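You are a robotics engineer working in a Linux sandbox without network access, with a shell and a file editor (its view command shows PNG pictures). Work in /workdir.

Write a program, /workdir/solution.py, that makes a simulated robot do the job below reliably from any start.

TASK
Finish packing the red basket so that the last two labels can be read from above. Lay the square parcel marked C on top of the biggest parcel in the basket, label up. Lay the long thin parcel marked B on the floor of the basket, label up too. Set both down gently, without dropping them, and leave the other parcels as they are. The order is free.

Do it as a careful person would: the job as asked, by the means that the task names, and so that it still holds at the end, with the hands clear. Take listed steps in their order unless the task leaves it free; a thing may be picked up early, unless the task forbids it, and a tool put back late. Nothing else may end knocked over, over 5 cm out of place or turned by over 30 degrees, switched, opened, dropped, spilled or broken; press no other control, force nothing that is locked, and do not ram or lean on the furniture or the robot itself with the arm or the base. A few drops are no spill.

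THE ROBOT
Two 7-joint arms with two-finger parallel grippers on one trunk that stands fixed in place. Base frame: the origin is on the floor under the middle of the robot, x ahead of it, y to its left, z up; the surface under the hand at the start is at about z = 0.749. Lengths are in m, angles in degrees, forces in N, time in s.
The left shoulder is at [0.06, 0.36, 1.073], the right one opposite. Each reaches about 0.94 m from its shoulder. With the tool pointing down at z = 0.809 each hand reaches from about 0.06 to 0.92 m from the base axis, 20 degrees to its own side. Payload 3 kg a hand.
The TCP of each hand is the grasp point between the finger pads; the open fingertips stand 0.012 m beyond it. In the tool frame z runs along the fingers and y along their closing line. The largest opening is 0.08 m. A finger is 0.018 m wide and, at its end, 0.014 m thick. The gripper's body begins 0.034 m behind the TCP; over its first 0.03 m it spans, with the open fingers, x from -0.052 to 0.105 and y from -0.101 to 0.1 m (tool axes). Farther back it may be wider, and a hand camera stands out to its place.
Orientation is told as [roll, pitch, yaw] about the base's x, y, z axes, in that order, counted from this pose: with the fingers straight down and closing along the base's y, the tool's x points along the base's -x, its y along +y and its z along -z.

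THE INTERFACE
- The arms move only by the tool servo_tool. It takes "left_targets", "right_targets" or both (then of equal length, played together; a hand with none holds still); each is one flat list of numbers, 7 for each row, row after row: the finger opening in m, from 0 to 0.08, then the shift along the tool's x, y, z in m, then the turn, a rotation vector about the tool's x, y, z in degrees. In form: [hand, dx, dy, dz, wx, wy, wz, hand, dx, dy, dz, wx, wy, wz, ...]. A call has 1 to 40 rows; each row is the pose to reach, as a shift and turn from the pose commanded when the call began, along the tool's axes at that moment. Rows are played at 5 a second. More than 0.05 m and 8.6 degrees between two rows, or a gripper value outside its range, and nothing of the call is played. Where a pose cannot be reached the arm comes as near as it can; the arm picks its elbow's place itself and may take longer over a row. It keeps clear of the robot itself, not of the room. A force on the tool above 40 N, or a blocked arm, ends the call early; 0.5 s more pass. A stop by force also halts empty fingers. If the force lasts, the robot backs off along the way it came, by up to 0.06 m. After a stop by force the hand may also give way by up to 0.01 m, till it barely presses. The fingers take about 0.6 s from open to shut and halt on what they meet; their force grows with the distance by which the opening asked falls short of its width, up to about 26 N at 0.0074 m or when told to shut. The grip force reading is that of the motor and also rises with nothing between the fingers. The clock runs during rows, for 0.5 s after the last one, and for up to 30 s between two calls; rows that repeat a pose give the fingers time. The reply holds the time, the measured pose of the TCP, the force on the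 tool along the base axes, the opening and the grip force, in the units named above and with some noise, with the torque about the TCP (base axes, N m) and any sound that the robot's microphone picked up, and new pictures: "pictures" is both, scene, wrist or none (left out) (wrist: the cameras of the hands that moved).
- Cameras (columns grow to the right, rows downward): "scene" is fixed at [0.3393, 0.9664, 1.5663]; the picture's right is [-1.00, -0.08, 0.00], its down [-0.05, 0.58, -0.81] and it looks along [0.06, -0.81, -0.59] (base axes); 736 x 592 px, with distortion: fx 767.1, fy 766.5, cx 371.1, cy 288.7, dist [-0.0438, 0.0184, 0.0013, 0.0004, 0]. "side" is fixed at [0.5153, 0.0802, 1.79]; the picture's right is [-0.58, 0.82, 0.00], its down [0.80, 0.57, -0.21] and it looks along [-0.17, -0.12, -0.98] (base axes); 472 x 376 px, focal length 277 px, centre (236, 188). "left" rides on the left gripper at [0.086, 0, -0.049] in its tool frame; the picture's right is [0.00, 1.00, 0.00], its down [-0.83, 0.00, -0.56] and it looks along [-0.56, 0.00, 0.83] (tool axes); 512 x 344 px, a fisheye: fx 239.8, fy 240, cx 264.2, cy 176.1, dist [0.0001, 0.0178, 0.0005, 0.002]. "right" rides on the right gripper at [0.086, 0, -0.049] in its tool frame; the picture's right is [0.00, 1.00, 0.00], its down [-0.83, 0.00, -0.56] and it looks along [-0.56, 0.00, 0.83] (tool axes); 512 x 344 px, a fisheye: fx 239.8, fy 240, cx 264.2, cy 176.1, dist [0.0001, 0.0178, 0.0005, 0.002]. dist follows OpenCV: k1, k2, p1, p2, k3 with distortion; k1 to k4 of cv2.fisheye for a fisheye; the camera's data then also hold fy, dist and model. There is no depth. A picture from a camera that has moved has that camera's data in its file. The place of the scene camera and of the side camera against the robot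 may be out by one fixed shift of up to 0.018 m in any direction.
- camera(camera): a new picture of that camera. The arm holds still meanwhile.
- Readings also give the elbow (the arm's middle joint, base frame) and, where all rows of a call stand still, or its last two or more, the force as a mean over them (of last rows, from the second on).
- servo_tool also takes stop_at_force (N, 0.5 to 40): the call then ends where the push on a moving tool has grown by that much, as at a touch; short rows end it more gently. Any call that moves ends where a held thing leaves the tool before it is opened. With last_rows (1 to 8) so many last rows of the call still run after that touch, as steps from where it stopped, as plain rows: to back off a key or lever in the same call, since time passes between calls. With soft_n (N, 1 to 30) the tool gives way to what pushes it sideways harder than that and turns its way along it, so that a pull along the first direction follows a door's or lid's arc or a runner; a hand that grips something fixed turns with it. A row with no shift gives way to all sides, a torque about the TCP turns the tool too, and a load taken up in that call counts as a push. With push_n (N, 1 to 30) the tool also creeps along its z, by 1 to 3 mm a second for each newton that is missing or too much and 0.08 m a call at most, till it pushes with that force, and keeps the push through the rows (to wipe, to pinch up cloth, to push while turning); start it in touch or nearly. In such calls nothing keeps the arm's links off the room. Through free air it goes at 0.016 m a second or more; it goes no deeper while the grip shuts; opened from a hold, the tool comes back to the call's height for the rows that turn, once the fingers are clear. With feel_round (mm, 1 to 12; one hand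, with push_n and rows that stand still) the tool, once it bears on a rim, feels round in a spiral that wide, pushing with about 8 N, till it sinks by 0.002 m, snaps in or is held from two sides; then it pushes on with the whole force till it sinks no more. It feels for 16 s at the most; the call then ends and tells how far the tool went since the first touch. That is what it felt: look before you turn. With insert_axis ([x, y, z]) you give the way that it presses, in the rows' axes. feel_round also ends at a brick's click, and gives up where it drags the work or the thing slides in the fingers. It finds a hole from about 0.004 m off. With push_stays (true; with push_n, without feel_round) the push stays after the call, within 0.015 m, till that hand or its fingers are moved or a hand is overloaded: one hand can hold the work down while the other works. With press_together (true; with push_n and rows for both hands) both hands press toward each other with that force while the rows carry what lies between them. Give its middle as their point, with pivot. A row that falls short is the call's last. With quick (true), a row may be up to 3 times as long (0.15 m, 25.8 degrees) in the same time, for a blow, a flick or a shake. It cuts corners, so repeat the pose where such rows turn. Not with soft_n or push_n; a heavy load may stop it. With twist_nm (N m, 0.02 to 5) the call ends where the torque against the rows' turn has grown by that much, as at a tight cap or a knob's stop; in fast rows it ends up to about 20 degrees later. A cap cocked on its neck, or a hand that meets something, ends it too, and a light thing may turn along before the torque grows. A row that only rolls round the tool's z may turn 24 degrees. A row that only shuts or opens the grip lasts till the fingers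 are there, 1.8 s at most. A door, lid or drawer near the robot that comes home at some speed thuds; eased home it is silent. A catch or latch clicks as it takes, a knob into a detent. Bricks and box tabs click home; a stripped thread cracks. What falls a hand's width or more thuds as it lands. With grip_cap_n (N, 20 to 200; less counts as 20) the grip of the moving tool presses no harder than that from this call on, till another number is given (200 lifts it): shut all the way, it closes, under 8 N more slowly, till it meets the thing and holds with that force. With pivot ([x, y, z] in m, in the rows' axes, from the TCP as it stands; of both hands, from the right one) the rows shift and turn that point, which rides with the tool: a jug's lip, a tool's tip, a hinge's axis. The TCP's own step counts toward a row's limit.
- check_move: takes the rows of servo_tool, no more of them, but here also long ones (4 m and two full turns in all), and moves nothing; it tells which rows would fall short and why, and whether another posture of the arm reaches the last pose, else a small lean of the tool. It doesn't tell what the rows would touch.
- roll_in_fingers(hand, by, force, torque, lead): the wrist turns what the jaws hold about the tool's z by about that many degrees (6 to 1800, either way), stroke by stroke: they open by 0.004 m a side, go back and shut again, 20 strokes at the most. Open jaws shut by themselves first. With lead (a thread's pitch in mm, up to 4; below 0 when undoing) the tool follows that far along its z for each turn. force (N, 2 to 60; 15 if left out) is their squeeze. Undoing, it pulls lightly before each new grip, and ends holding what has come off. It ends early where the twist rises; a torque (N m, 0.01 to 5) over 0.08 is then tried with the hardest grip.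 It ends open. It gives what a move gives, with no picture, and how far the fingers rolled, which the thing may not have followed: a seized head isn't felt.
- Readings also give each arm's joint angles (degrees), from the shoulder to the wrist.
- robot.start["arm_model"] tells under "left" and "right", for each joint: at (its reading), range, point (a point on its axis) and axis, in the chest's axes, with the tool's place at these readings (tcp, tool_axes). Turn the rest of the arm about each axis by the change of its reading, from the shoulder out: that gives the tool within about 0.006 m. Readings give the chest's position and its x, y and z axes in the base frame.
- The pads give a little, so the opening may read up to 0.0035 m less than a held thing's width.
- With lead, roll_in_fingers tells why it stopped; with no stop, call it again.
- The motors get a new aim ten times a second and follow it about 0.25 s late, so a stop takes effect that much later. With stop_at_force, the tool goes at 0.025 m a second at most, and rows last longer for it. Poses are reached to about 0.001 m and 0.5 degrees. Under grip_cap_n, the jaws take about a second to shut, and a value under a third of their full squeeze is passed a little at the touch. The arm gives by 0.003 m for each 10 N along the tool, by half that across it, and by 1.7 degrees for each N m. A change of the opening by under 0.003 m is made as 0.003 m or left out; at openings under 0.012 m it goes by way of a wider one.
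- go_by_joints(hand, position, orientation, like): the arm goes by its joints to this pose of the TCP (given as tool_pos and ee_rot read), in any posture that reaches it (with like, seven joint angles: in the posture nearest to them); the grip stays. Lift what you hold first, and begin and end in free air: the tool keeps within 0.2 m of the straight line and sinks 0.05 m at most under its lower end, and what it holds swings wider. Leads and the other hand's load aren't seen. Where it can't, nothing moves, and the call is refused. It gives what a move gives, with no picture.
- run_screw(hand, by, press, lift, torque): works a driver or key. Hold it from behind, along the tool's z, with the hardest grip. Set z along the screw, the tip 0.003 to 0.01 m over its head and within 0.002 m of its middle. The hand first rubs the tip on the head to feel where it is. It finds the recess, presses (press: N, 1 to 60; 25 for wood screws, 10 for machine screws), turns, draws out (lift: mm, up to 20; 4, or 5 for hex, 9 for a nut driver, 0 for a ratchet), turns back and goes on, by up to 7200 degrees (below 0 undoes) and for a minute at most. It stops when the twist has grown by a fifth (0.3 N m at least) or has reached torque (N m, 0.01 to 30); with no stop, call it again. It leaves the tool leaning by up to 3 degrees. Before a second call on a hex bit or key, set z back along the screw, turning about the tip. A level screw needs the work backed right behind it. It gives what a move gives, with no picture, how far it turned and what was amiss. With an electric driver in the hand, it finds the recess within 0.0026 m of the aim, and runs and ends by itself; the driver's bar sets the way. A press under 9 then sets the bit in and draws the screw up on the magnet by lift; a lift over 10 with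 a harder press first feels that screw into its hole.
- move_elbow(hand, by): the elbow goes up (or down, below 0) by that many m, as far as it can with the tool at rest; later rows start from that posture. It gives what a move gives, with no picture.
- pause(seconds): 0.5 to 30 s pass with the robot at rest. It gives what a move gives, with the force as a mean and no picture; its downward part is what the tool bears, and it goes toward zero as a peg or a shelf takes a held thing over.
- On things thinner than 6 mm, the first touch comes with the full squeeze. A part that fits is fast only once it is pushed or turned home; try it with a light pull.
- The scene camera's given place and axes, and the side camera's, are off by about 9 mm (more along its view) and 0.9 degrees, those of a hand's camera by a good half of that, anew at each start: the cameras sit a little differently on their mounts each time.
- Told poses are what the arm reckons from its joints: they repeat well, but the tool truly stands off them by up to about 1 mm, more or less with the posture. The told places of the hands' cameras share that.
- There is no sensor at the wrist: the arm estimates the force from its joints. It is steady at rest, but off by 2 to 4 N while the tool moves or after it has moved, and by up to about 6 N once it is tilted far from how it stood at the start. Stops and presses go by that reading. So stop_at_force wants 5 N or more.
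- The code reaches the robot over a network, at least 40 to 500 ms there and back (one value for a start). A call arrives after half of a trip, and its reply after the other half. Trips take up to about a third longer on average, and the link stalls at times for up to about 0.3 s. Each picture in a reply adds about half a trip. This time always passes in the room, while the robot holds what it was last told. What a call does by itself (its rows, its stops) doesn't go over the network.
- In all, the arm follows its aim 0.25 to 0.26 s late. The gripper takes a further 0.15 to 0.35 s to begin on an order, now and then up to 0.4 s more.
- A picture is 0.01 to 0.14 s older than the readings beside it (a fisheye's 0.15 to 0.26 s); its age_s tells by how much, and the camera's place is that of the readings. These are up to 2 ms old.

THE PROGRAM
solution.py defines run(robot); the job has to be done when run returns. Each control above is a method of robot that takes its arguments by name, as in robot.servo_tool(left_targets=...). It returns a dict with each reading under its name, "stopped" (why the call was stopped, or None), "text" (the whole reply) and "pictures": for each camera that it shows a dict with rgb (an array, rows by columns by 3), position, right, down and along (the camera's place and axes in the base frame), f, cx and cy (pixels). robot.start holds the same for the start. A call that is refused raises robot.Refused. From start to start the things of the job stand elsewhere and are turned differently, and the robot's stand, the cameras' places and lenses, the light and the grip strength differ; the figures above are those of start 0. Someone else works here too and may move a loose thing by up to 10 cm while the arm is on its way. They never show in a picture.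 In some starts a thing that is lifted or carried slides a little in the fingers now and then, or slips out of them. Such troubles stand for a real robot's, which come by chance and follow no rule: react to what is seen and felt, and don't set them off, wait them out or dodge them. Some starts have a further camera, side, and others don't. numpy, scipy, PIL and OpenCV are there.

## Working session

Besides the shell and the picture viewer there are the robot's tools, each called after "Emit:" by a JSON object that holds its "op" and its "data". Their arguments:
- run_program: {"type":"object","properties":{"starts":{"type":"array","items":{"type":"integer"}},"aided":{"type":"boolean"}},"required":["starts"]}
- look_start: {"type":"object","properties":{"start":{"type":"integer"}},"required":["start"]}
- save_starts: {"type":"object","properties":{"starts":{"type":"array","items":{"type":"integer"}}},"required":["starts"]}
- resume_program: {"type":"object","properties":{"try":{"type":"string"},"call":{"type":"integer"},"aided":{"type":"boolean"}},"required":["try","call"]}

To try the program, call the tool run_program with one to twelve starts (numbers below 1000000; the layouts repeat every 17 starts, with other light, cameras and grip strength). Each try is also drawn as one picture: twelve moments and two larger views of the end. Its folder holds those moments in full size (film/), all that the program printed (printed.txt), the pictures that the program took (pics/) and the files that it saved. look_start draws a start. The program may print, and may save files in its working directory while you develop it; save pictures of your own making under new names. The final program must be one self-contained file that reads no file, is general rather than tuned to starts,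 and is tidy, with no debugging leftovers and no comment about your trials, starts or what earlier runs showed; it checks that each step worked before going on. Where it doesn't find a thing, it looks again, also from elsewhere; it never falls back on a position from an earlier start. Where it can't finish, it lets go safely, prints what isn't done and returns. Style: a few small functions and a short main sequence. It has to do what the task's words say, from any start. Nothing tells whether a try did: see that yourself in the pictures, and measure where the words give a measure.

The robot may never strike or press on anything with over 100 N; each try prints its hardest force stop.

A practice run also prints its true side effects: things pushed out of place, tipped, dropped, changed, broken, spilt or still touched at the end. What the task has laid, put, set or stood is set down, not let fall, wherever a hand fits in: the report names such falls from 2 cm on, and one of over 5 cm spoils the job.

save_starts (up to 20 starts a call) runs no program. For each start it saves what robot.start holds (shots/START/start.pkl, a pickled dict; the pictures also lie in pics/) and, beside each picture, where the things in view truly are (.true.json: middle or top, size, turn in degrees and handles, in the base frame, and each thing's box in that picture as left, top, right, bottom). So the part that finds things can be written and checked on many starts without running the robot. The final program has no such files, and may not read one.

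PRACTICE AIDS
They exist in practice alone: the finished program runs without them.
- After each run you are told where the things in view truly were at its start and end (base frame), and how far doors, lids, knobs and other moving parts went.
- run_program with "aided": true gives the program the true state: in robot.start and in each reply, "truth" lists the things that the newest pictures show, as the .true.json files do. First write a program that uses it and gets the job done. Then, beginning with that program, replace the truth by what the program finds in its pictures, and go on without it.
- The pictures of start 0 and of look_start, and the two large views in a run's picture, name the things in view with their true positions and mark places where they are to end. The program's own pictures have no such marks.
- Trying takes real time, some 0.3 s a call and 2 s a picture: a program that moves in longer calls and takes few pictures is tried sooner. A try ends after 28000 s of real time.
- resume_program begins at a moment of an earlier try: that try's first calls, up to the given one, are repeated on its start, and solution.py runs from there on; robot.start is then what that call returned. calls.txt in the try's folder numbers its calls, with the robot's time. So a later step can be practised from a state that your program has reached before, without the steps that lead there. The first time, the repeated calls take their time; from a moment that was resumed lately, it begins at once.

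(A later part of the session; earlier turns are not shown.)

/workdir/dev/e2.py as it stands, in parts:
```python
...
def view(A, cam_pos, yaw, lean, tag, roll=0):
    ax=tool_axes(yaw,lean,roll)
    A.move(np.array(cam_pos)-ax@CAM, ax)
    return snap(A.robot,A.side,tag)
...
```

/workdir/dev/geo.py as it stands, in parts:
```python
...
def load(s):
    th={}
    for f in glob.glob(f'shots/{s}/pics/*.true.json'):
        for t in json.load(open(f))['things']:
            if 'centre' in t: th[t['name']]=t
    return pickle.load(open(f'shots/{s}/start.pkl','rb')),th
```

```bash
cd /workdir; cat runs/*_start17/printed.txt | cut -c1-900
```

```text
{'stopped': None, 'text': 'every row is in reach', 'every row is in reach': '', 'pictures': {}}
{'stopped': None, 'text': 'every row is in reach', 'every row is in reach': '', 'pictures': {}}
{'stopped': None, 'text': 'every row is in reach', 'every row is in reach': '', 'pictures': {}}
{'stopped': None, 'text': 'every row is in reach', 'every row is in reach': '', 'pictures': {}}
{'stopped': None, 'text': 'left hand would fall short: row 2, 3 (row 2: joint 2, 4 at its end (1 is at the shoulder); short by 0.01 m and 0.0 degrees; another posture of the arm reaches the last pose)', 'left hand would fall short': 'row 2, 3 (row 2: joint 2, 4 at its end (1 is at the shoulder); short by 0.01 m and 0.0 degrees; another posture of the arm reaches the last pose)', 'pictures': {}}
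time_s: 7.1
left_tool_pos: [0.5602, 0.2537, 1.0751]
left_ee_rot: [-0.1, 0.1, 0.0]
left_wrist_force: [0.2, -0.2, 0.2]
left_wrist_torque: [0.01, 0.03, 0.0]
left_grip_width: 0.08
left_finger_force: 0.1
left_joint angles: [5.9, -6.3, 5.9, 125.2, 0.8, 61.1, 11.4]
left_elbow: [0.106, 0.3471, 1.396]
right_tool_pos: [0.5911, -0.2592, 1.0556]
right_ee_rot: [-0.1, -0.1, -151.7]
right_wrist_force: [0.4, -0.4, 1.1]
right_wrist_torque: [-0.02, 0.16, -0.02]
right_grip_width: 0.08
right_finger_force: 0.0
right_joint angles: [6.3, -0.2, 4.4, 121.2, 0.1, 59.2, -197.7]
right_elbow: [0.1401, -0.3449, 1.3889]
right joints allow a turn about the tool's z of: [310.0, -10.0]
chest position: [0.0001, 0.0002, 1.0732]
chest axes: [[1.0, 0.0, 0.0], [0.0, 1.0, 0.0], [0.0, 0.0, 1.0]] ['stopped', 'text', 'time_s', 'left_tool_pos', 'left_ee_rot', 'left_wrist_force', 'left_wrist_torque', 'left_grip_width', 'left_finger_force', 'left_joint angles', 'left_elbow', 'right_tool_pos', 'right_ee_rot', 'right_wrist_force', 'right_wrist_torque', 'right_grip_width', 'right_finger_force', 'right_joint angles', 'right_elbow', "right joints allow a turn about the tool's z of", 'chest position', 'chest axes', 'truth', 'pictures'] [{'name': 'square parcel', 'centre': [0.303, 0.067, 0.764], 'size': [0.077, 0.073, 0.032], 'yaw': -167.0, 'tilt': 0, 'foot_top_z': [0.748, 0.78]}, {'name': 'big parcel', 'centre': [0.748, 0.141, 0.784], 'size': [0.19, 0.126, 0.064], 'yaw': -96.0, 'tilt': 180, 'foot_top_z': [0.752, 0.816]}, {'name': 'thin stick parcel', 'centre': [0.517, -0.316, 0.76], 'size': [0.183, 0.029, 0.024], 'yaw': -100.0
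time_s: 12.4
left_tool_pos: [0.5602, 0.2537, 1.0751]
left_ee_rot: [-0.1, 0.1, 0.0]
left_wrist_force: [0.0, 1.1, -0.3]
left_wrist_torque: [-0.1, 0.09, -0.02]
left_grip_width: 0.08
left_finger_force: 0.0
left_joint angles: [5.9, -6.3, 5.9, 125.2, 0.8, 61.1, 11.4]
left_elbow: [0.106, 0.3471, 1.396]
right_tool_pos: [0.3598, -0.4198, 1.1201]
right_ee_rot: [-0.1, -0.1, 0.0]
right_wrist_force: [1.6, -0.5, 1.5]
right_wrist_torque: [0.19, 0.33, 0.05]
right_grip_width: 0.08
right_finger_force: 0.0
right_joint angles: [-8.5, -47.1, -2.2, 152.4, -1.8, 74.6, -9.5]
right_elbow: [-0.1139, -0.337, 1.3489]
chest position: [0.0001, 0.0002, 1.0732]
chest axes: [[1.0, 0.0, 0.0], [0.0, 1.0, 0.0], [0.0, 0.0, 1.0]]
```

```bash
cd /workdir; cat > dev/vis.py <<'E'
from collections import namedtuple
import cv2
import numpy as np
from scipy import ndimage, optimize
from scipy.spatial.transform import Rotation

Edge = namedtuple("Edge", "length width corner low high layer sign")
RIM = [Edge(0.390, 0.310, 0.035, 0.107, 0.107, "red", -1)]
STICK = [Edge(0.183, 0.028, 0.006, 0.005, 0.018, "light", 1), Edge(0.039, 0.027, 0.001, 0.0235, 0.0235, "light", -1)]
SQUARE = [Edge(0.077, 0.073, 0.012, 0.007, 0.024, "light", 1), Edge(0.068, 0.040, 0.001, 0.032, 0.032, "light", -1)]
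BIG = [Edge(0.190, 0.126, 0.02, 0.052, 0.052, "red", 1)]

def spin(yaw):
    c, s = np.cos(np.radians(yaw)), np.sin(np.radians(yaw))
    return np.array([[c, -s, 0], [s, c, 0], [0, 0, 1]])

class View:
    def __init__(self, picture, mount):
        self.picture = picture
        axes = np.array([picture["right"], picture["down"], picture["along"]]).T
        self.eye = picture["position"] + axes @ mount[:3]
        self.axes = axes @ Rotation.from_rotvec(mount[3:]).as_matrix()
        r, g, b = cv2.split(np.log(cv2.GaussianBlur(picture["rgb"].astype(np.float32), (0, 0), 0.7) + 8))
        self.layers = {"red": r - g, "light": 1.5 * r - 0.5 * b, "warm": r-b}

    def pixels(self, points):
        p = self.picture
        x, y, z = np.moveaxis((points - self.eye) @ self.axes, -1, 0)
        r = np.hypot(x, y) + 1e-9
        angle = np.arctan2(r, z)
        scale = angle / r * np.polyval([*p["dist"][::-1], 1], angle ** 2)
        return np.stack([p["f"] * x * scale + p["cx"], p["fy"] * y * scale + p["cy"]], -1)

    def sample(self, layer, points):
        return cv2.remap(self.layers[layer], self.pixels(points).astype(np.float32), None, cv2.INTER_LINEAR, borderMode=cv2.BORDER_REPLICATE)

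def plane(pose, length, width, cell, height=0):
    x, y = np.meshgrid(np.arange(-length / 2, length / 2, cell), np.arange(-width / 2, width / 2, cell))
    return np.stack([x, y, 0 * x + height], -1) @ spin(pose[3]).T + pose[:3]

def outline(edge, count=160):
    """Points spread round a rounded rectangle, and their outward normals."""
    half = np.array([edge.length, edge.width, 0]) / 2
    corners = half * [[1, 1, 0], [-1, 1, 0], [-1, -1, 0], [1, -1, 0], [1, 1, 0]]
    way = np.cumsum([0, edge.length, edge.width, edge.length, edge.width])
    points = np.array([np.interp((np.arange(count) + 0.5) / count * way[-1], way, c) for c in corners.T]).T
    inner = np.maximum(half - edge.corner, 0)
    core = np.clip(points, -inner, inner)
    normals = (points - core) / np.linalg.norm(points - core, axis=1, keepdims=True)
    return core + edge.corner * normals, normals

def search(view, edges, area, cell):
    """Rough pose"""
    grid = area + [0, 0, edges[-1].high]
    top = cv2.GaussianBlur(view.sample(edges[0].layer, grid), (0, 0), 1)
    slope = np.stack(np.gradient(top)[::-1], -1)
    slope /= np.hypot(np.linalg.norm(slope, axis=-1, keepdims=True), 0.06)
    half = int(edges[0].length * 0.75 / cell)
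    slope = np.pad(slope, [(half, half), (half, half), (0, 0)])
    found = []
    for yaw in range(0, 180, 5):
        kernel = np.zeros((2 * half + 1, 2 * half + 1, 2), np.float32)
        for edge in edges:
            points, normals = np.array(outline(edge)) @ spin(yaw).T
            column, row, _ = np.rint(points / cell + half).astype(int).T
            np.add.at(kernel, (row, column), edge.sign * normals[:, :2] / len(points) / len(edges))
        _, score, _, (column, row) = cv2.minMaxLoc(cv2.matchTemplate(slope, kernel, cv2.TM_CCORR))
        found.append((score, *area[row, column], yaw))
    return np.array(max(found)[1:]), max(found)[0]

def refine(view, edges, pose, bands, free=(0, 1, 3)):
    shapes = [np.array(outline(edge)) for edge in edges]
    def contrasts(pose, band):
        out = []
        for edge, shape in zip(edges, shapes):
            points, normals = shape @ spin(pose[3]).T
            points = points + pose[:3]
            points[:, 2] += np.where(((view.eye - points) * normals).sum(1) > 0, edge.low, edge.high)
            values = view.sample(edge.layer, points + np.linspace(-band, band, 8)[:, None, None] * normals)
            out.append(np.tanh(edge.sign * (values[4:] - values[:4]).mean(0) / 0.4).mean())
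        return np.array(out)
    for band in bands:
        steps = np.diag([band, band, band, np.degrees(2 * band / edges[0].length)])[list(free)]
        best = optimize.minimize(lambda v: -contrasts(pose + v @ steps, band).sum(), np.zeros(len(free)), method="Nelder-Mead",
                                 options={"initial_simplex": np.eye(len(free) + 1, len(free)) * 0.7, "xatol": 0.02})
        pose = pose + best.x @ steps
    return pose, contrasts(pose, 0.004)
E
cat > dev/t1.py <<'E'
import sys,pickle,time; sys.path.insert(0,'dev')
from vis import *
MM=pickle.load(open('dev/mounts.pkl','rb'))
def err(pose,t):
    e=spin(t['yaw']).T@(pose[:3]-[*t['centre'][:2],t['foot_top_z'][0]])*1000
    return '%7.1f %7.1f %5.1f %6.1f'%(*e,(pose[3]-t['yaw']+90)%180-90)
for s in (0,5,6,13):
    L=pickle.load(open(f'runs/003_start{s}/log.pkl','rb')); K=L[-1][2]
    if s==5: K['red basket']=dict(centre=[.66,-.004,0],yaw=-98,foot_top_z=[.742])
    z=K['square parcel']['foot_top_z'][0]
    for tag,c,r in L[:-1]:
        v=View(r['pictures'][c],MM[s,c]); line=f'{s} {c:5} {tag:6}'
        for E,n,cell,bands,free in ((RIM,'red basket',.008,(.015,.006,.003),(0,1,2,3)),(STICK,'thin stick parcel',.003,(.005,.002),(0,1,3)),(SQUARE,'square parcel',.003,(.005,.002),(0,1,3))):
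            t0=time.time()
            p,sc=search(v,E,plane(np.array([.6,0,z if E is not RIM else .749,0]),.84,1.5,cell),cell)
            p,q=refine(v,E,p,bands,free)
            line+=f' | {err(p,K[n])} {sc:.2f} '+' '.join('%.2f'%x for x in q)
        print(line,'%.1f'%(time.time()-t0))
E
python3 dev/t1.py
```

```text
0 right survey |     4.5    -8.0   2.3   -0.3 0.53 0.24 |     0.4    -1.7   0.0   -0.1 0.49 0.54 0.73 |     2.1     0.9   0.0   -0.4 0.61 0.59 0.78 0.5
0 left  survey |     1.4   -13.2   7.8   -0.2 0.66 0.39 |    -1.9    -2.8   0.0   -0.5 0.40 0.47 0.46 |    -0.3    -0.5   0.0   -0.1 0.65 0.57 0.83 0.5
0 right bk1    |     0.8    -1.1   0.8   -0.3 0.88 0.57 |    -0.3    -0.0   0.0   -0.6 0.52 0.20 0.68 |  -558.4   335.2   0.0  -31.1 0.46 0.45 0.17 0.5
0 right bk2    |     0.8    -1.1   1.0   -0.3 0.88 0.57 |    -0.1    -0.1   0.0   -0.3 0.51 0.19 0.69 |  -558.6   334.7   0.0  -39.0 0.46 0.47 0.17 0.5
0 right bk3    |     1.9    -0.6   1.5   -0.2 0.87 0.63 |  -277.2  -275.3   0.0  -24.2 0.41 0.17 0.38 |    94.5    97.7   0.0   44.5 0.51 0.04 0.48 0.5
0 right bk4    |     0.5    -0.7   0.7   -0.3 0.85 0.57 |  -330.9  -303.0   0.0   27.0 0.40 -0.08 0.63 |    -2.1     1.3   0.0   -0.4 0.52 0.39 0.90 0.5
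0 right bk5    |    -4.2    -2.3   2.9    0.1 0.80 0.55 |     0.7    -0.4   0.0   -0.8 0.52 0.18 0.59 |   -10.8    -5.7   0.0  -68.7 0.41 0.20 0.27 0.5
0 right bk6    |     0.2     1.9  -0.4   -0.1 0.69 0.45 |  -306.7   175.2   0.0   86.3 0.41 0.36 0.35 |  -179.7   177.6   0.0  -21.0 0.39 0.06 0.21 0.4
0 right p22    |   104.7    -1.4   1.3   -0.1 0.53 0.29 |     0.9    -0.1   0.0   -0.0 0.56 0.13 0.82 |   -44.0   -61.1   0.0   71.8 0.45 0.25 0.35 0.5
0 right p14    |    21.8    -6.6  -2.3    2.6 0.46 0.28 |     0.7     0.1   0.0    0.1 0.56 0.17 0.84 |  -273.5   222.2   0.0  -17.1 0.40 0.04 0.28 0.5
0 right p09    |    83.8    22.0  -3.4   -0.2 0.35 0.24 |     0.8     0.1   0.0    0.1 0.58 0.18 0.83 |  -674.3  -178.6   0.0   51.3 0.57 0.46 0.53 0.5
0 left  bk1    |     0.6     0.1  -0.2   -0.3 0.82 0.54 |    -1.1     0.2   0.0   -0.6 0.48 0.16 0.65 |  -520.4   302.7   0.0  -40.1 0.47 0.52 0.17 0.5
0 left  bk2    |     0.6     2.0  -2.3    0.0 0.73 0.49 |    -2.0     1.1   0.0    1.7 0.43 0.17 0.64 |  -477.1    91.4   0.0   80.2 0.44 0.26 0.19 0.5
0 left  bk3    |    -1.0     0.1   0.5   -0.3 0.85 0.62 |    -0.8     0.9   0.0    0.9 0.49 0.19 0.50 |    -6.3     0.9   0.0    1.9 0.48 0.45 0.90 0.4
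0 left  bk4    |     0.8     0.7  -0.2   -0.2 0.89 0.58 |  -291.9   179.1   0.0   75.8 0.41 0.19 0.34 |    -5.2     1.0   0.0   -0.2 0.50 0.29 0.90 0.5
0 left  bk5    |     1.2    -0.2   0.2   -0.4 0.80 0.54 |  -306.8   175.8   0.0   86.8 0.40 0.34 0.30 |  -504.8  -460.1   0.0   43.1 0.48 0.26 0.28 0.5
0 left  bk6    |     0.1     1.5  -0.6    0.2 0.66 0.41 |  -309.3   175.9   0.0  -89.6 0.39 0.37 0.35 |  -482.1    94.3   0.0   73.9 0.40 0.25 0.08 0.5
0 left  p22    |    -9.5   -43.3   9.3   76.9 0.47 0.20 |  -312.2   -20.2   0.0   42.7 0.35 0.09 0.27 |    -0.2     0.6   0.0    0.2 0.80 0.69 0.78 0.5
0 left  p14    |   144.6  -281.5  -5.9    3.7 0.29 0.12 |  -301.1    36.0   0.0  -86.0 0.47 0.33 0.38 |     0.6     0.4   0.0    0.9 0.81 0.67 0.74 0.5
0 left  p09    |   212.2  -379.9  -4.9   22.7 0.17 0.06 |  -331.6  -296.1   0.0   28.5 0.43 0.15 0.72 |    -0.5     0.4   0.0    0.4 0.78 0.70 0.67 0.5
5 right survey |     9.9   -29.2  22.6   -0.2 0.74 0.31 |    -0.3    -2.6   0.0   -0.7 0.54 0.39 0.72 |   -12.4     8.6   0.0   82.8 0.54 -0.01 0.35 0.4
5 left  survey |    -0.7    -5.8  -0.5    0.1 0.74 0.36 |  -694.6  -144.4   0.0   89.9 0.41 0.16 0.31 |     1.2    -0.5   0.0    0.8 0.74 0.51 0.68 0.5
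5 right bk1    |    -1.0    -0.3   2.9   -0.3 0.86 0.55 |   -23.0   -38.2   0.0  -27.7 0.44 0.13 0.27 |     1.8    -1.9   0.0   -0.3 0.73 0.48 0.84 0.5
5 right bk2    |    -2.1     1.6   0.9    0.1 0.76 0.51 |  -693.0  -137.7   0.0   49.5 0.40 0.10 0.29 |  -510.4   373.9   0.0  -54.8 0.51 0.35 0.24 0.5
5 right bk3    |    -0.1    -0.6   3.5   -0.2 0.85 0.61 |  -536.2    12.0   0.0  -44.9 0.39 0.20 0.30 |     2.3    -1.6   0.0    0.5 0.48 0.32 0.56 0.5
5 right bk4    |    -1.7    -0.6   2.5   -0.5 0.88 0.61 |  -520.5    11.0   0.0  -59.4 0.40 0.36 0.32 |     1.5    -1.2   0.0    0.6 0.62 0.34 0.71 0.5
5 right bk5    |    -6.3    -1.6   4.5    0.1 0.76 0.52 |    -1.1    -4.0   0.0   -0.5 0.41 0.40 0.40 |     1.4    -3.1   0.0   -3.7 0.63 0.27 0.65 0.5
5 right bk6    |    -2.2     1.2   2.2   -0.8 0.68 0.46 |  -521.3     7.8   0.0  -56.3 0.41 0.39 0.34 |  -227.7   152.0   0.0   38.9 0.41 -0.08 0.41 0.5
5 right p22    |    13.6    -2.9   1.1   -0.0 0.38 0.15 |    -0.3    -0.9   0.0   -0.7 0.54 0.04 0.82 |   -77.9    49.4   0.0  -81.9 0.55 0.37 0.41 0.5
5 right p14    |   -87.9    44.6  17.4  -38.8 0.41 0.14 |     0.9    -1.0   0.0   -0.3 0.53 0.06 0.80 |  -337.7  -283.5   0.0   88.9 0.42 0.26 0.13 0.5
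5 right p09    |  -283.2    94.3 -50.3  -33.9 0.34 0.13 |    -0.2    -0.9   0.0   -0.5 0.58 0.11 0.86 |   -67.3   -19.7   0.0  -64.0 0.37 0.04 0.29 0.4
5 left  bk1    |    -0.1     0.1  -1.2    0.1 0.89 0.57 |  -502.3  -279.7   0.0    6.6 0.41 0.15 0.27 |    -0.7    -0.3   0.0    0.2 0.70 0.39 0.82 0.5
5 left  bk2    |    -1.2     1.1  -3.0    0.5 0.76 0.52 |  -447.4   -62.5   0.0  -33.8 0.39 0.21 0.27 |  -547.2  -211.8   0.0   11.2 0.47 0.50 0.11 0.5
5 left  bk3    |    -2.0     0.1   0.6    0.3 0.85 0.58 |  -522.2    10.6   0.0  -57.5 0.42 0.36 0.35 |    -1.4    -0.3   0.0   -0.0 0.68 0.45 0.80 0.5
5 left  bk4    |    -3.4    -0.2   1.9    0.3 0.82 0.49 |  -513.0    18.6   0.0  -67.5 0.42 0.21 0.34 |    -1.2    -0.1   0.0   -0.3 0.67 0.42 0.73 0.4
5 left  bk5    |    -0.0     0.1  -0.3    0.2 0.78 0.51 |  -495.3  -281.6   0.0    6.4 0.39 0.14 0.25 |    -1.2    -0.8   0.0   -0.4 0.76 0.49 0.81 0.5
5 left  bk6    |    -0.9     3.0  -1.4    0.0 0.67 0.42 |  -518.7    10.1   0.0  -60.6 0.41 0.35 0.33 |   399.2  -366.3   0.0  -24.7 0.42 0.30 0.28 0.5
5 left  p22    |    -0.6    -3.3  -2.7    0.5 0.80 0.39 |  -514.6    -2.1   0.0  -58.7 0.40 0.38 0.25 |     1.3    -0.6   0.0    0.4 0.81 0.55 0.87 0.5
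5 left  p14    |  -308.6   132.1  -5.2  -34.5 0.46 0.28 |  -566.1   -46.2   0.0   67.1 0.40 0.09 0.26 |     2.5    -0.4   0.0    0.4 0.80 0.53 0.84 0.5
5 left  p09    |  -103.1   -48.3  26.5  -37.4 0.43 0.33 |  -517.6  -236.3   0.0  -53.0 0.38 0.16 0.43 |     3.4    -0.6   0.0    0.2 0.78 0.62 0.79 0.4
6 right survey |     4.9   -10.2   6.9    0.1 0.49 0.28 |    -0.5    -0.6   0.0    0.5 0.54 0.40 0.77 |    -4.7    11.2   0.0   50.5 0.50 0.28 0.56 0.4
6 left  survey |   -30.3    29.8 -39.0   89.7 0.59 0.43 |   -78.7  -720.5   0.0   42.1 0.38 0.29 0.12 |    -0.2    -0.4   0.0    0.2 0.79 0.58 0.88 0.5
6 right bk1    |    -1.1    -0.6   2.8   -0.5 0.71 0.53 |  -576.5  -491.3   0.0    2.0 0.45 0.16 0.35 |    -1.5  -744.5   0.0  -74.1 0.43 0.49 0.14 0.5
6 right bk2    |    -0.5    -0.3   2.1   -0.5 0.67 0.54 |  -588.1  -489.7   0.0   -3.9 0.42 0.17 0.34 |   335.6   180.0   0.0   56.0 0.40 0.09 0.45 0.4
6 right bk3    |     1.2    -0.9   3.6   -0.6 0.69 0.62 |  -445.6  -212.2   0.0  -19.5 0.39 0.32 0.33 |   199.0  -222.5   0.0   41.0 0.46 0.53 0.14 0.5
6 right bk4    |    -0.6    -0.6   1.6   -0.6 0.79 0.63 |  -339.1  -223.4   0.0    2.1 0.39 0.21 0.21 |  -135.2  -472.5   0.0   40.0 0.39 0.15 0.16 0.4
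6 right bk5    |    -4.7    -1.4   3.5   -0.4 0.71 0.55 |  -339.5  -224.2   0.0    6.0 0.41 0.19 0.28 |   154.0  -472.6   0.0   79.7 0.38 0.13 0.18 0.5
6 right bk6    |    -1.2     0.2   1.9   -0.5 0.54 0.42 |  -443.5  -214.5   0.0  -18.8 0.41 0.40 0.34 |   385.2  -547.2   0.0  -19.9 0.40 0.56 0.10 0.5
6 right p22    |    -1.1   -34.4  -3.2  -15.4 0.46 0.21 |    -0.7    -1.0   0.0   -0.0 0.50 0.06 0.82 |   115.1  -414.0   0.0   16.1 0.47 0.18 0.36 0.4
6 right p14    |   -58.7    53.5 -123.4   -1.0 0.30 0.26 |    -1.1    -0.6   0.0   -0.1 0.53 0.12 0.86 |  -511.0  -357.4   0.0   41.2 0.34 0.21 0.19 0.4
6 right p09    |   110.0  -405.9  -2.8   -5.8 0.16 0.05 |    -1.3    -0.7   0.0    0.0 0.56 0.15 0.85 |  -571.6  -379.2   0.0  -25.1 0.37 -0.01 0.14 0.4
6 left  bk1    |     0.2    -0.1   1.5   -0.3 0.76 0.55 |  -339.7  -222.7   0.0    4.2 0.40 0.21 0.25 |   384.9  -506.1   0.0  -54.7 0.39 0.31 0.12 0.4
6 left  bk2    |     0.6     1.4   0.1   -0.4 0.59 0.52 |  -342.6  -222.6   0.0    4.5 0.39 0.18 0.28 |    97.6  -534.3   0.0   40.9 0.43 0.20 0.15 0.5
6 left  bk3    |    -0.5     0.2   2.4   -0.5 0.71 0.62 |  -446.2  -211.6   0.0  -19.7 0.39 0.38 0.33 |   -51.3  -571.2   0.0  -46.4 0.40 0.26 0.04 0.5
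6 left  bk4    |     0.7     0.2   2.0   -0.4 0.68 0.61 |  -450.8  -227.9   0.0   -4.6 0.41 0.22 0.43 |    -0.9     0.3   0.0    0.2 0.46 0.30 0.76 0.5
6 left  bk5    |     4.8    -0.8   4.0   -0.4 0.71 0.53 |  -443.3  -211.0   0.0  -21.9 0.41 0.36 0.33 |    -0.1     0.2   0.0   -0.9 0.56 0.47 0.69 0.5
6 left  bk6    |   -46.6   -29.3  -6.1  -89.1 0.58 0.39 |  -444.7  -214.6   0.0  -17.1 0.42 0.36 0.36 |   -28.8  -594.4   0.0  -50.7 0.41 0.18 0.10 0.5
6 left  p22    |   -40.6   -40.6   2.9   89.2 0.43 0.30 |  -433.0  -510.8   0.0  -32.0 0.41 0.14 0.31 |     0.2    -0.4   0.0    0.5 0.82 0.66 0.85 0.5
6 left  p14    |  -109.2   -15.6  -6.3  -54.6 0.39 0.22 |  -425.2  -386.4   0.0  -78.9 0.40 0.28 0.29 |     0.6    -0.3   0.0    0.1 0.80 0.62 0.79 0.5
6 left  p09    |  -109.7   -15.4  -6.9  -54.5 0.39 0.23 |  -425.3  -386.2   0.0  -78.7 0.41 0.28 0.31 |     0.5    -0.4   0.0    0.2 0.80 0.61 0.81 0.5
13 right survey |    33.8   -15.2  15.2   -1.2 0.60 0.28 |    -0.0    -0.8   0.0    0.1 0.50 0.49 0.78 |     0.1    -0.3   0.0   -0.3 0.59 0.60 0.77 0.5
13 left  survey |    -0.8    -4.8   2.2   -0.1 0.67 0.39 |     0.3    17.9   0.0   -4.3 0.42 0.22 0.32 |    -0.3     1.4   0.0   -0.3 0.74 0.64 0.74 0.5
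13 right bk1    |     1.2    -0.0   2.0   -0.6 0.83 0.58 |    55.7   118.7   0.0   26.8 0.39 0.21 0.26 |  -511.3   335.3   0.0  -12.8 0.43 0.45 0.13 0.5
13 right bk2    |     1.4     0.3   1.6   -0.5 0.88 0.64 |   195.2   495.8   0.0   27.8 0.47 0.15 0.32 |  -546.1   321.2   0.0  -33.4 0.46 0.50 0.15 0.5
13 right bk3    |     2.3     0.1   2.7   -0.5 0.81 0.63 |   158.9   148.3   0.0   -0.7 0.41 0.34 0.31 |   -15.0    -0.8   0.0   86.0 0.51 0.39 0.26 0.5
13 right bk4    |     1.0     0.1   1.7   -0.6 0.83 0.64 |   109.5   378.1   0.0  -69.4 0.42 0.13 0.29 |    -1.2    -0.5   0.0   -0.7 0.62 0.54 0.71 0.5
13 right bk5    |    -4.0    -1.4   4.1   -0.4 0.73 0.53 |    55.9   117.0   0.0   28.7 0.39 0.20 0.25 |  -213.8   268.0   0.0  -14.6 0.43 0.27 0.20 0.5
13 right bk6    |     0.0     1.6   1.3   -0.6 0.62 0.46 |   155.5   150.8   0.0    2.0 0.40 0.37 0.37 |   -98.0   298.6   0.0  -11.2 0.41 -0.11 0.49 0.5
13 right p22    |     1.9    -5.3   5.3    0.5 0.71 0.51 |    -0.1     0.1   0.0    0.1 0.55 0.23 0.79 |  -362.0   618.4   0.0  -46.3 0.45 0.49 0.15 0.5
13 right p14    |     3.3    28.7  -5.1    2.7 0.53 0.21 |    -0.0     0.1   0.0   -0.0 0.53 0.20 0.82 |  -291.8   238.5   0.0  -10.2 0.57 0.26 0.64 0.4
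13 right p09    |    -2.1   -16.9   2.2   -0.3 0.45 0.26 |    -0.2     0.2   0.0    0.1 0.52 0.17 0.83 |  -298.7   237.2   0.0   -3.1 0.56 0.25 0.27 0.5
13 left  bk1    |     0.8    -0.2   2.4   -0.4 0.78 0.57 |   157.1   150.7   0.0    2.5 0.42 0.34 0.34 |  -503.3   310.1   0.0  -31.9 0.45 0.47 0.12 0.5
13 left  bk2    |     0.3     1.4   0.6    0.1 0.71 0.52 |   107.5   371.9   0.0  -68.4 0.40 0.10 0.29 |  -353.8    96.5   0.0  -10.9 0.41 0.33 0.29 0.5
13 left  bk3    |    -1.4    -0.1   2.8   -0.3 0.80 0.64 |   128.2   -65.1   0.0  -76.5 0.41 0.16 0.25 |    -1.4     1.2   0.0    0.5 0.66 0.59 0.83 0.5
13 left  bk4    |     0.4     0.5   2.1   -0.2 0.84 0.59 |   158.0   156.9   0.0    9.4 0.40 0.43 0.30 |    -0.4     0.8   0.0   -0.5 0.66 0.57 0.75 0.5
13 left  bk5    |     3.4    -0.7   3.7   -0.2 0.76 0.56 |  -129.4   740.9   0.0  -34.8 0.38 0.20 0.21 |    -2.8    -0.6   0.0   -0.7 0.58 0.35 0.74 0.5
13 left  bk6    |    -0.1     0.9   2.2    0.1 0.59 0.46 |   156.3   152.8   0.0    5.5 0.40 0.38 0.36 |   294.2   261.6   0.0   -1.7 0.49 0.06 0.46 0.5
13 left  p22    |   -41.6   -34.0   0.5   89.6 0.61 0.33 |    72.1   215.0   0.0   82.5 0.39 0.14 0.40 |     1.1    -0.3   0.0   -0.0 0.82 0.62 0.85 0.5
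13 left  p14    |   -21.0   -75.9  -8.2  -41.5 0.35 0.17 |   -16.9    17.3   0.0   -6.4 0.39 0.15 0.36 |     1.1    -0.1   0.0    1.5 0.81 0.59 0.79 0.5
13 left  p09    |   -29.0   -78.9 -31.4  -34.6 0.20 0.17 |   -70.4   222.5   0.0  -64.8 0.41 0.15 0.29 |     2.5    -0.3   0.0   -0.5 0.76 0.61 0.81 0.5
```

```bash
cd /workdir; cat > dev/vis.py <<'E'
from collections import namedtuple
import cv2
import numpy as np
from scipy import ndimage, optimize
from scipy.spatial.transform import Rotation

def patch(shape, length, width, corner):
    """A rounded rectangle in the middle of an array, all in mm."""
    x, y = (abs(np.arange(n) - (n - 1) / 2) for n in shape)
    over = np.hypot(np.maximum(x[:, None] - length / 2 + corner, 0), np.maximum(y - width / 2 + corner, 0))
    return np.clip(corner - over + 0.5, 0, 1).astype(np.float32)

def glyph(shape, letter, height, width):
    ink = np.zeros((300, 300), np.uint8)
    cv2.putText(ink, letter, (40, 250), cv2.FONT_HERSHEY_SIMPLEX, 9, 1, 22)
    x, y, w, h = cv2.boundingRect(ink)
    ink = cv2.resize(np.float32(ink[y:y + h, x:x + w]), (width, height), interpolation=cv2.INTER_AREA)
    return np.pad(ink, [((n - m) // 2,) * 2 for n, m in zip(shape, ink.shape)])

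def face(letter, body, label, tone, around):
    shape = (body[0] + 16, body[1] + 16)
    return around + (tone - around) * patch(shape, *body) + (1 - tone) * patch(shape, *label, 1) - 0.8*glyph(shape, letter, 28, 18)

Look = namedtuple("Look", "face height layer")
STICK = Look(face("B", (178, 28, 5), (39, 28), 0.15, 0.55), 0.0235, "light")
SQUARE = Look(face("C", (74, 70, 10), (68, 40), 0.0, 0.55), 0.032, "light")
RIM = Look(np.maximum(patch((440, 360), 390, 310, 35), patch((440, 360), 408, 112, 1)), 0.107, "red")

def spin(yaw):
    c, s = np.cos(np.radians(yaw)), np.sin(np.radians(yaw))
    return np.array([[c, -s, 0], [s, c, 0], [0, 0, 1]])

class View:
    def __init__(self, picture, mount):
        self.picture = picture
        axes = np.array([picture["right"], picture["down"], picture["along"]]).T
        self.eye = picture["position"] + axes @ mount[:3]
        self.axes = axes @ Rotation.from_rotvec(mount[3:]).as_matrix()
        rgb = cv2.GaussianBlur(picture["rgb"].astype(np.float32), (0, 0), 0.7) + 8
        rows, columns = np.indices(rgb.shape[:2])
        rgb[np.hypot(columns - picture["cx"], rows - picture["cy"]) > 1.09 * picture["f"]] = np.nan
        r, g, b = cv2.split(np.log(rgb))
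        self.layers = {"red": r - g, "light": LA * r +(1-LA) * b, "warm": r-b}

    def pixels(self, points):
        p = self.picture
        x, y, z = np.moveaxis((points - self.eye) @ self.axes, -1, 0)
        r = np.hypot(x, y) + 1e-9
        angle = np.arctan2(r, z)
        scale = angle / r * np.polyval([*p["dist"][::-1], 1], angle ** 2)
        return np.stack([p["f"] * x * scale + p["cx"], p["fy"] * y * scale + p["cy"]], -1)

    def sample(self, layer, points):
        return cv2.remap(self.layers[layer], self.pixels(points).astype(np.float32), None, cv2.INTER_LINEAR, borderValue=np.nan)
LA=1.0
def grid(shape, cell, height):
    x, y = (np.indices(shape).T - (np.array(shape) - 1) / 2).T * cell
    return np.stack([x, y, np.full(shape, height)], -1)

def placed(points, pose):
    return points @ spin(pose[3]).T + pose[:3]

def shrunk(face, mm):
    return cv2.resize(face, None, fx=1 / mm, fy=1 / mm, interpolation=cv2.INTER_AREA)

def search(view, look, middle, reach, mm):
    face = cv2.GaussianBlur(shrunk(look.face, mm), (0, 0), 0.6)
    area = grid(np.add(face.shape, int(2000 * reach / mm)), mm / 1000, look.height)
    found = []
    for yaw in range(0, 360, 6):
        points = placed(area, np.r_[middle, yaw])
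        top = view.sample(look.layer, points)
        scores = cv2.matchTemplate(np.nan_to_num(top - np.nanmean(top)), face, cv2.TM_CCOEFF_NORMED)
        _, score, _, (column, row) = cv2.minMaxLoc(scores)
        x, y, _ = points[row:row + face.shape[0], column:column + face.shape[1]].mean((0, 1))
        found.append((score, x, y, middle[2], yaw))
    return np.array(max(found)[1:]), max(found)[0]

def refine(view, look, pose, mm, free):
    face = shrunk(look.face, mm)
    points = grid(face.shape, mm / 1000, look.height)
    steps = np.diag([0.003, 0.003, 0.003, 2])[list(free)]
    def unlike(v):
        seen = view.sample(look.layer, placed(points, pose + v @ steps))
        known = np.isfinite(seen)
        return -np.corrcoef(seen[known], face[known])[0, 1] if known.mean() > 0.6 else 0
    best = optimize.minimize(unlike, np.zeros(len(free)), method="Nelder-Mead",
                             options={"initial_simplex": np.eye(len(free) + 1, len(free)), "xatol": 0.02})
    return pose + best.x @ steps, -best.fun
E
cat > dev/t1.py <<'E'
import sys,pickle,time; sys.path.insert(0,'dev')
from vis import *
MM=pickle.load(open('dev/mounts.pkl','rb'))
def err(pose,t):
    e=spin(t['yaw']).T@(pose[:3]-[*t['centre'][:2],t['foot_top_z'][0]])*1000
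    return '%6.1f %6.1f %5.1f %6.1f'%(*e,(pose[3]-t['yaw']+90)%180-90) if np.linalg.norm(e)<60 else ' '*26
for s in map(int,sys.argv[1:]):
    L=pickle.load(open(f'runs/003_start{s}/log.pkl','rb')); K=L[-1][2]
    if s==5: K['red basket']=dict(centre=[.66,-.004,0],yaw=-98,foot_top_z=[.742])
    z=K['square parcel']['foot_top_z'][0]
    for tag,c,r in L[:-1]:
        if tag in('bk2','bk6','p22'): continue
        v=View(r['pictures'][c],MM[s,c]); line=f'{s} {c:5} {tag:6}'
        for E,n,mm,m2,free in ((RIM,'red basket',10,2,(0,1,2,3)),(STICK,'thin stick parcel',3,1,(0,1,3)),(SQUARE,'square parcel',3,1,(0,1,3))):
            t0=time.time()
            p,sc=search(v,E,np.array([*v.eye[:2],z if E is not RIM else .749]),.5,mm)
            p,q=refine(v,E,p,m2,free)
            line+=f' | {err(p,K[n])} {sc:.2f} {q:.2f}'
        print(line,'%.1f'%(time.time()-t0))
E
export OMP_NUM_THREADS=1; python3 dev/t1.py 0 5 > /tmp/o1 & OMP_NUM_THREADS=1 python3 dev/t1.py 6 13 > /tmp/o2; wait; cat /tmp/o1 /tmp/o2
```

```text
0 right survey |                            1.00 -0.00 |                            1.00 -0.00 |                            1.00 -0.00 0.5
0 left  survey |                            1.00 -0.00 |                            1.00 -0.00 |                            1.00 -0.00 0.4
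0 right bk1    |                            1.00 -0.00 |                            1.00 -0.00 |                            1.00 -0.00 0.4
0 right bk3    |                            1.00 -0.00 |                            1.00 -0.00 |                            1.00 -0.00 0.4
0 right bk4    |                            1.00 -0.00 |                            1.00 -0.00 |                            1.00 -0.00 0.4
0 right bk5    |                            1.00 -0.00 |                            1.00 -0.00 |                            1.00 -0.00 0.4
0 right p14    |                            1.00 -0.00 |                            1.00 -0.00 |                            1.00 -0.00 0.4
0 right p09    |                            1.00 -0.00 |                            1.00 -0.00 |                            1.00 -0.00 0.4
0 left  bk1    |                            1.00 -0.00 |                            1.00 -0.00 |                            1.00 -0.00 0.4
0 left  bk3    |                            1.00 -0.00 |                            1.00 -0.00 |                            1.00 -0.00 0.4
0 left  bk4    |                            1.00 -0.00 |                            1.00 -0.00 |                            1.00 -0.00 0.4
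0 left  bk5    |                            1.00 -0.00 |                            1.00 -0.00 |                            1.00 -0.00 0.4
0 left  p14    |                            1.00 -0.00 |                            1.00 -0.00 |                            1.00 -0.00 0.4
0 left  p09    |                            1.00 -0.00 |                            1.00 -0.00 |                            1.00 -0.00 0.4
5 right survey |                            1.00 -0.00 |                            1.00 -0.00 |                            1.00 -0.00 0.3
5 left  survey |                            1.00 -0.00 |                            1.00 -0.00 |                            1.00 -0.00 0.4
5 right bk1    |                            1.00 -0.00 |                            1.00 -0.00 |                            1.00 -0.00 0.3
5 right bk3    |                            1.00 -0.00 |                            1.00 -0.00 |                            1.00 -0.00 0.5
5 right bk4    |                            1.00 -0.00 |                            1.00 -0.00 |                            1.00 -0.00 0.4
5 right bk5    |                            1.00 -0.00 |                            1.00 -0.00 |                            1.00 -0.00 0.5
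5 right p14    |                            1.00 -0.00 |                            1.00 -0.00 |                            1.00 -0.00 0.3
5 right p09    |                            1.00 -0.00 |                            1.00 -0.00 |                            1.00 -0.00 0.5
5 left  bk1    |                            1.00 -0.00 |                            1.00 -0.00 |                            1.00 -0.00 0.4
5 left  bk3    |                            1.00 -0.00 |                            1.00 -0.00 |                            1.00 -0.00 0.5
5 left  bk4    |                            1.00 -0.00 |                            1.00 -0.00 |                            1.00 -0.00 0.4
5 left  bk5    |                            1.00 -0.00 |                            1.00 -0.00 |                            1.00 -0.00 0.5
5 left  p14    |                            1.00 -0.00 |                            1.00 -0.00 |                            1.00 -0.00 0.4
5 left  p09    |                            1.00 -0.00 |                            1.00 -0.00 |                            1.00 -0.00 0.5
6 right survey |                            1.00 -0.00 |                            1.00 -0.00 |                            1.00 -0.00 0.5
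6 left  survey |                            1.00 -0.00 |                            1.00 -0.00 |                            1.00 -0.00 0.4
6 right bk1    |                            1.00 -0.00 |                            1.00 -0.00 |                            1.00 -0.00 0.4
6 right bk3    |                            1.00 -0.00 |                            1.00 -0.00 |                            1.00 -0.00 0.4
6 right bk4    |                            1.00 -0.00 |                            1.00 -0.00 |                            1.00 -0.00 0.4
6 right bk5    |                            1.00 -0.00 |                            1.00 -0.00 |                            1.00 -0.00 0.4
6 right p14    |                            1.00 -0.00 |                            1.00 -0.00 |                            1.00 -0.00 0.4
6 right p09    |                            1.00 -0.00 |                            1.00 -0.00 |                            1.00 -0.00 0.4
6 left  bk1    |                            1.00 -0.00 |                            1.00 -0.00 |                            1.00 -0.00 0.4
6 left  bk3    |                            1.00 -0.00 |                            1.00 -0.00 |                            1.00 -0.00 0.4
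6 left  bk4    |                            1.00 -0.00 |                            1.00 -0.00 |                            1.00 -0.00 0.4
6 left  bk5    |                            1.00 -0.00 |                            1.00 -0.00 |                            1.00 -0.00 0.4
6 left  p14    |                            1.00 -0.00 |                            1.00 -0.00 |                            1.00 -0.00 0.4
6 left  p09    |                            1.00 -0.00 |                            1.00 -0.00 |                            1.00 -0.00 0.4
13 right survey |                            1.00 -0.00 |                            1.00 -0.00 |                            1.00 -0.00 0.4
13 left  survey |                            1.00 -0.00 |                            1.00 -0.00 |                            1.00 -0.00 0.5
13 right bk1    |                            1.00 -0.00 |                            1.00 -0.00 |                            1.00 -0.00 0.4
13 right bk3    |                            1.00 -0.00 |                            1.00 -0.00 |                            1.00 -0.00 0.5
13 right bk4    |                            1.00 -0.00 |                            1.00 -0.00 |                            1.00 -0.00 0.4
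13 right bk5    |                            1.00 -0.00 |                            1.00 -0.00 |                            1.00 -0.00 0.5
13 right p14    |                            1.00 -0.00 |                            1.00 -0.00 |                            1.00 -0.00 0.4
13 right p09    |                            1.00 -0.00 |                            1.00 -0.00 |                            1.00 -0.00 0.5
13 left  bk1    |                            1.00 -0.00 |                            1.00 -0.00 |                            1.00 -0.00 0.4
13 left  bk3    |                            1.00 -0.00 |                            1.00 -0.00 |                            1.00 -0.00 0.5
13 left  bk4    |                            1.00 -0.00 |                            1.00 -0.00 |                            1.00 -0.00 0.4
13 left  bk5    |                            1.00 -0.00 |                            1.00 -0.00 |                            1.00 -0.00 0.5
13 left  p14    |                            1.00 -0.00 |                            1.00 -0.00 |                            1.00 -0.00 0.4
13 left  p09    |                            1.00 -0.00 |                            1.00 -0.00 |                            1.00 -0.00 0.5
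```

```bash
cd /workdir; python3 - <<'E'
s=open('dev/vis.py').read()
a=s.index('def search'); b=s.index('def refine')
s=s[:a]+'''def search(view, look, middle, reach, mm):
    face = cv2.GaussianBlur(shrunk(look.face, mm), (0, 0), 0.6)
    kernel = (face - face.mean()) / face.std() / face.size
    area = grid(np.add(face.shape, int(2000 * reach / mm)), mm / 1000, look.height)
    found = []
    for yaw in range(0, 360, 6):
        points = placed(area, np.r_[middle, yaw])
        top = view.sample(look.layer, points)
        top = np.nan_to_num(top - np.nanmean(top))
        spread = cv2.blur(top ** 2, face.shape[::-1]) - cv2.blur(top, face.shape[::-1]) ** 2
        _, score, _, (column, row) = cv2.minMaxLoc(cv2.filter2D(top, -1, kernel) / np.sqrt(spread + 0.005))
        found.append((score, *points[row, column, :2], middle[2], yaw))
    return np.array(max(found)[1:]), max(found)[0]

'''+s[b:]
open('dev/vis.py','w').write(s)
E
export OMP_NUM_THREADS=1; python3 dev/t1.py 0 5 > /tmp/o1 & OMP_NUM_THREADS=1 python3 dev/t1.py 6 13 > /tmp/o2; wait; cat /tmp/o1 /tmp/o2
```

```text
0 right survey |                            0.40 0.40 |                            0.67 0.28 |    3.0    1.1   0.0    0.5 0.71 0.67 0.6
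0 left  survey |  -44.0   -5.5 -10.7  -88.1 0.36 0.36 |                            0.72 0.21 |   -0.6   -1.3   0.0    1.1 0.77 0.73 0.7
0 right bk1    |   -0.1   -2.2   5.4   -0.2 0.47 0.55 |    0.3    0.1   0.0   -0.6 0.65 0.65 |                            0.65 0.60 0.7
0 right bk3    |   -0.2   -0.5   5.4   -0.2 0.44 0.52 |                            0.59 0.53 |                            0.61 0.66 0.6
0 right bk4    |   -1.0   -0.8   4.5   -0.2 0.43 0.51 |                            0.64 0.30 |                            0.66 0.40 0.6
0 right bk5    |    0.2   -2.1   5.4   -0.3 0.46 0.52 |                            0.63 0.57 |                            0.51 0.19 0.6
0 right p14    |                            0.33 -0.00 |                            0.65 0.60 |                            0.62 0.49 0.8
0 right p09    |                            0.17 -0.00 |                            0.61 0.48 |                            0.60 0.46 0.7
0 left  bk1    |    0.3   -1.1   4.7   -0.4 0.43 0.51 |                            0.67 0.23 |                            0.65 0.54 0.7
0 left  bk3    |    0.9   -0.1   4.6   -0.3 0.43 0.50 |                            0.67 0.46 |                            0.61 0.56 0.7
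0 left  bk4    |    2.8    0.4   3.9   -0.2 0.45 0.50 |                            0.63 -0.00 |                            0.70 0.61 0.7
0 left  bk5    |    0.5   -1.1   5.2   -0.3 0.43 0.50 |                            0.62 -0.00 |                            0.62 0.48 0.7
0 left  p14    |                            0.30 0.50 |                            0.59 0.51 |    2.7    0.4   0.0    1.0 0.81 0.80 0.8
0 left  p09    |                            0.15 -0.00 |                            0.60 0.56 |    2.9    0.4   0.0    1.2 0.79 0.78 0.7
5 right survey |                            0.37 0.39 |                            0.71 0.24 |   -0.2   -3.9   0.0    1.7 0.72 0.66 0.7
5 left  survey |                            0.42 -0.00 |                            0.71 -0.00 |   -0.1   -1.1   0.0    0.6 0.76 0.69 0.8
5 right bk1    |   -1.4   -1.5   7.8   -0.4 0.49 0.53 |                            0.62 0.56 |    0.1   -2.5   0.0   -0.0 0.84 0.79 0.7
5 right bk3    |   -2.8   -0.4   7.8   -0.4 0.47 0.49 |                            0.62 -0.00 |    2.9   -1.9   0.0   -0.6 0.60 0.56 0.8
5 right bk4    |   -3.0   -0.9   6.7   -0.2 0.46 0.50 |                            0.65 0.60 |                            0.70 0.60 0.7
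5 right bk5    |   -2.1   -1.5   7.4   -0.2 0.46 0.50 |                            0.61 0.29 |                            0.66 0.50 0.7
5 right p14    |                            0.24 -0.00 |                            0.63 0.57 |                            0.64 0.59 0.7
5 right p09    |                            0.10 -0.00 |                            0.58 -0.00 |                            0.50 0.58 0.7
5 left  bk1    |   -0.8   -1.0   4.7    0.1 0.50 0.53 |                            0.59 0.55 |   -1.9   -1.1   0.0    1.1 0.81 0.78 0.7
5 left  bk3    |    0.5    0.0   5.0    0.2 0.47 0.49 |                            0.59 0.28 |   -1.6   -0.9   0.0    0.8 0.76 0.71 0.7
5 left  bk4    |    0.1   -0.6   5.0   -0.2 0.46 0.48 |                            0.64 0.57 |   -1.5   -0.6   0.0    1.0 0.76 0.71 0.7
5 left  bk5    |   -0.2   -1.0   5.5    0.1 0.45 0.49 |                            0.64 0.55 |   -3.3   -1.5   0.0    1.3 0.79 0.73 0.7
5 left  p14    |                            0.30 -0.00 |                            0.73 0.31 |    2.3   -0.5   0.0    1.0 0.84 0.82 0.7
5 left  p09    |                            0.20 -0.00 |                            0.66 0.57 |    2.8   -0.8   0.0    0.9 0.81 0.78 0.8
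6 right survey |                            0.38 0.38 |                            0.67 0.14 |                            0.63 0.52 0.7
6 left  survey |  -40.2    6.3 -14.9   89.2 0.35 0.34 |                            0.65 -0.00 |   -0.5   -0.4   0.0    0.7 0.88 0.84 0.7
6 right bk1    |                            0.36 0.35 |                            0.61 0.42 |                            0.66 0.25 0.6
6 right bk3    |                            0.40 0.72 |                            0.60 0.53 |    0.5    2.9   0.0   -1.0 0.60 0.55 0.7
6 right bk4    |   44.0   23.5   2.4   88.5 0.37 0.36 |                            0.65 0.60 |                            0.74 0.32 0.6
6 right bk5    |                            0.42 0.45 |                            0.70 0.28 |                            0.52 0.27 0.7
6 right p14    |                            0.25 0.31 |                            0.69 0.28 |                            0.57 0.56 0.7
6 right p09    |                            0.13 -0.00 |                            0.55 0.51 |                            0.50 0.49 0.7
6 left  bk1    |                            0.38 0.41 |                            0.75 0.22 |                            0.69 0.61 0.7
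6 left  bk3    |                            0.36 0.41 |                            0.74 0.35 |                            0.67 0.41 0.7
6 left  bk4    |  -41.1   19.6   7.2   87.8 0.34 0.36 |                            0.63 0.55 |                            0.66 -0.00 0.7
6 left  bk5    |                            0.36 0.34 |                            0.59 0.55 |   -1.2   -0.3   0.0    0.6 0.65 0.61 0.7
6 left  p14    |                            0.30 -0.00 |                            0.60 0.53 |   -1.1   -0.3   0.0    0.7 0.83 0.80 0.7
6 left  p09    |                            0.30 -0.00 |                            0.61 0.54 |   -1.2   -0.4   0.0    0.8 0.83 0.80 0.7
13 right survey |                            0.41 0.34 |                            0.68 0.35 |    1.5   -0.3   0.0   -0.1 0.73 0.68 0.8
13 left  survey |                            0.35 0.39 |                            0.65 0.25 |    0.0    0.0   0.0   -0.5 0.72 0.68 0.8
13 right bk1    |    0.4   -0.9   5.9   -0.7 0.42 0.55 |                            0.60 0.23 |                            0.66 0.61 0.8
13 right bk3    |                            0.45 -0.00 |                            0.60 0.35 |                            0.65 -0.00 0.6
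13 right bk4    |   47.3   30.4  -2.3  -89.3 0.39 0.37 |   -0.5   -1.0   0.0    2.8 0.66 0.69 |                            0.71 0.33 0.6
13 right bk5    |                            0.42 0.44 |                            0.58 0.30 |                            0.58 0.64 0.6
13 right p14    |   45.8    7.5  -4.4  -86.7 0.30 0.36 |                            0.65 0.20 |                            0.57 0.53 0.6
13 right p09    |                            0.17 -0.00 |                            0.59 0.52 |                            0.62 0.41 0.6
13 left  bk1    |   -0.0   -1.2   6.6   -0.5 0.40 0.53 |    0.8   -2.4   0.0    4.8 0.64 0.64 |                            0.64 0.58 0.6
13 left  bk3    |    0.3   -0.3   6.6   -0.4 0.39 0.51 |                            0.74 0.38 |    1.2    1.2   0.0    0.7 0.74 0.69 0.6
13 left  bk4    |    2.0    0.2   6.0   -0.1 0.37 0.50 |                            0.66 -0.00 |    2.4    1.3   0.0    0.6 0.68 0.64 0.6
13 left  bk5    |                            0.42 0.70 |                            0.61 -0.00 |   -0.6    0.3   0.0   -1.8 0.61 0.60 0.6
13 left  p14    |                            0.32 0.39 |                            0.64 0.52 |    2.0   -0.2   0.0    0.7 0.81 0.81 0.6
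13 left  p09    |                            0.21 -0.00 |                            0.60 0.51 |    1.9   -0.4   0.0    1.0 0.80 0.78 0.6
```

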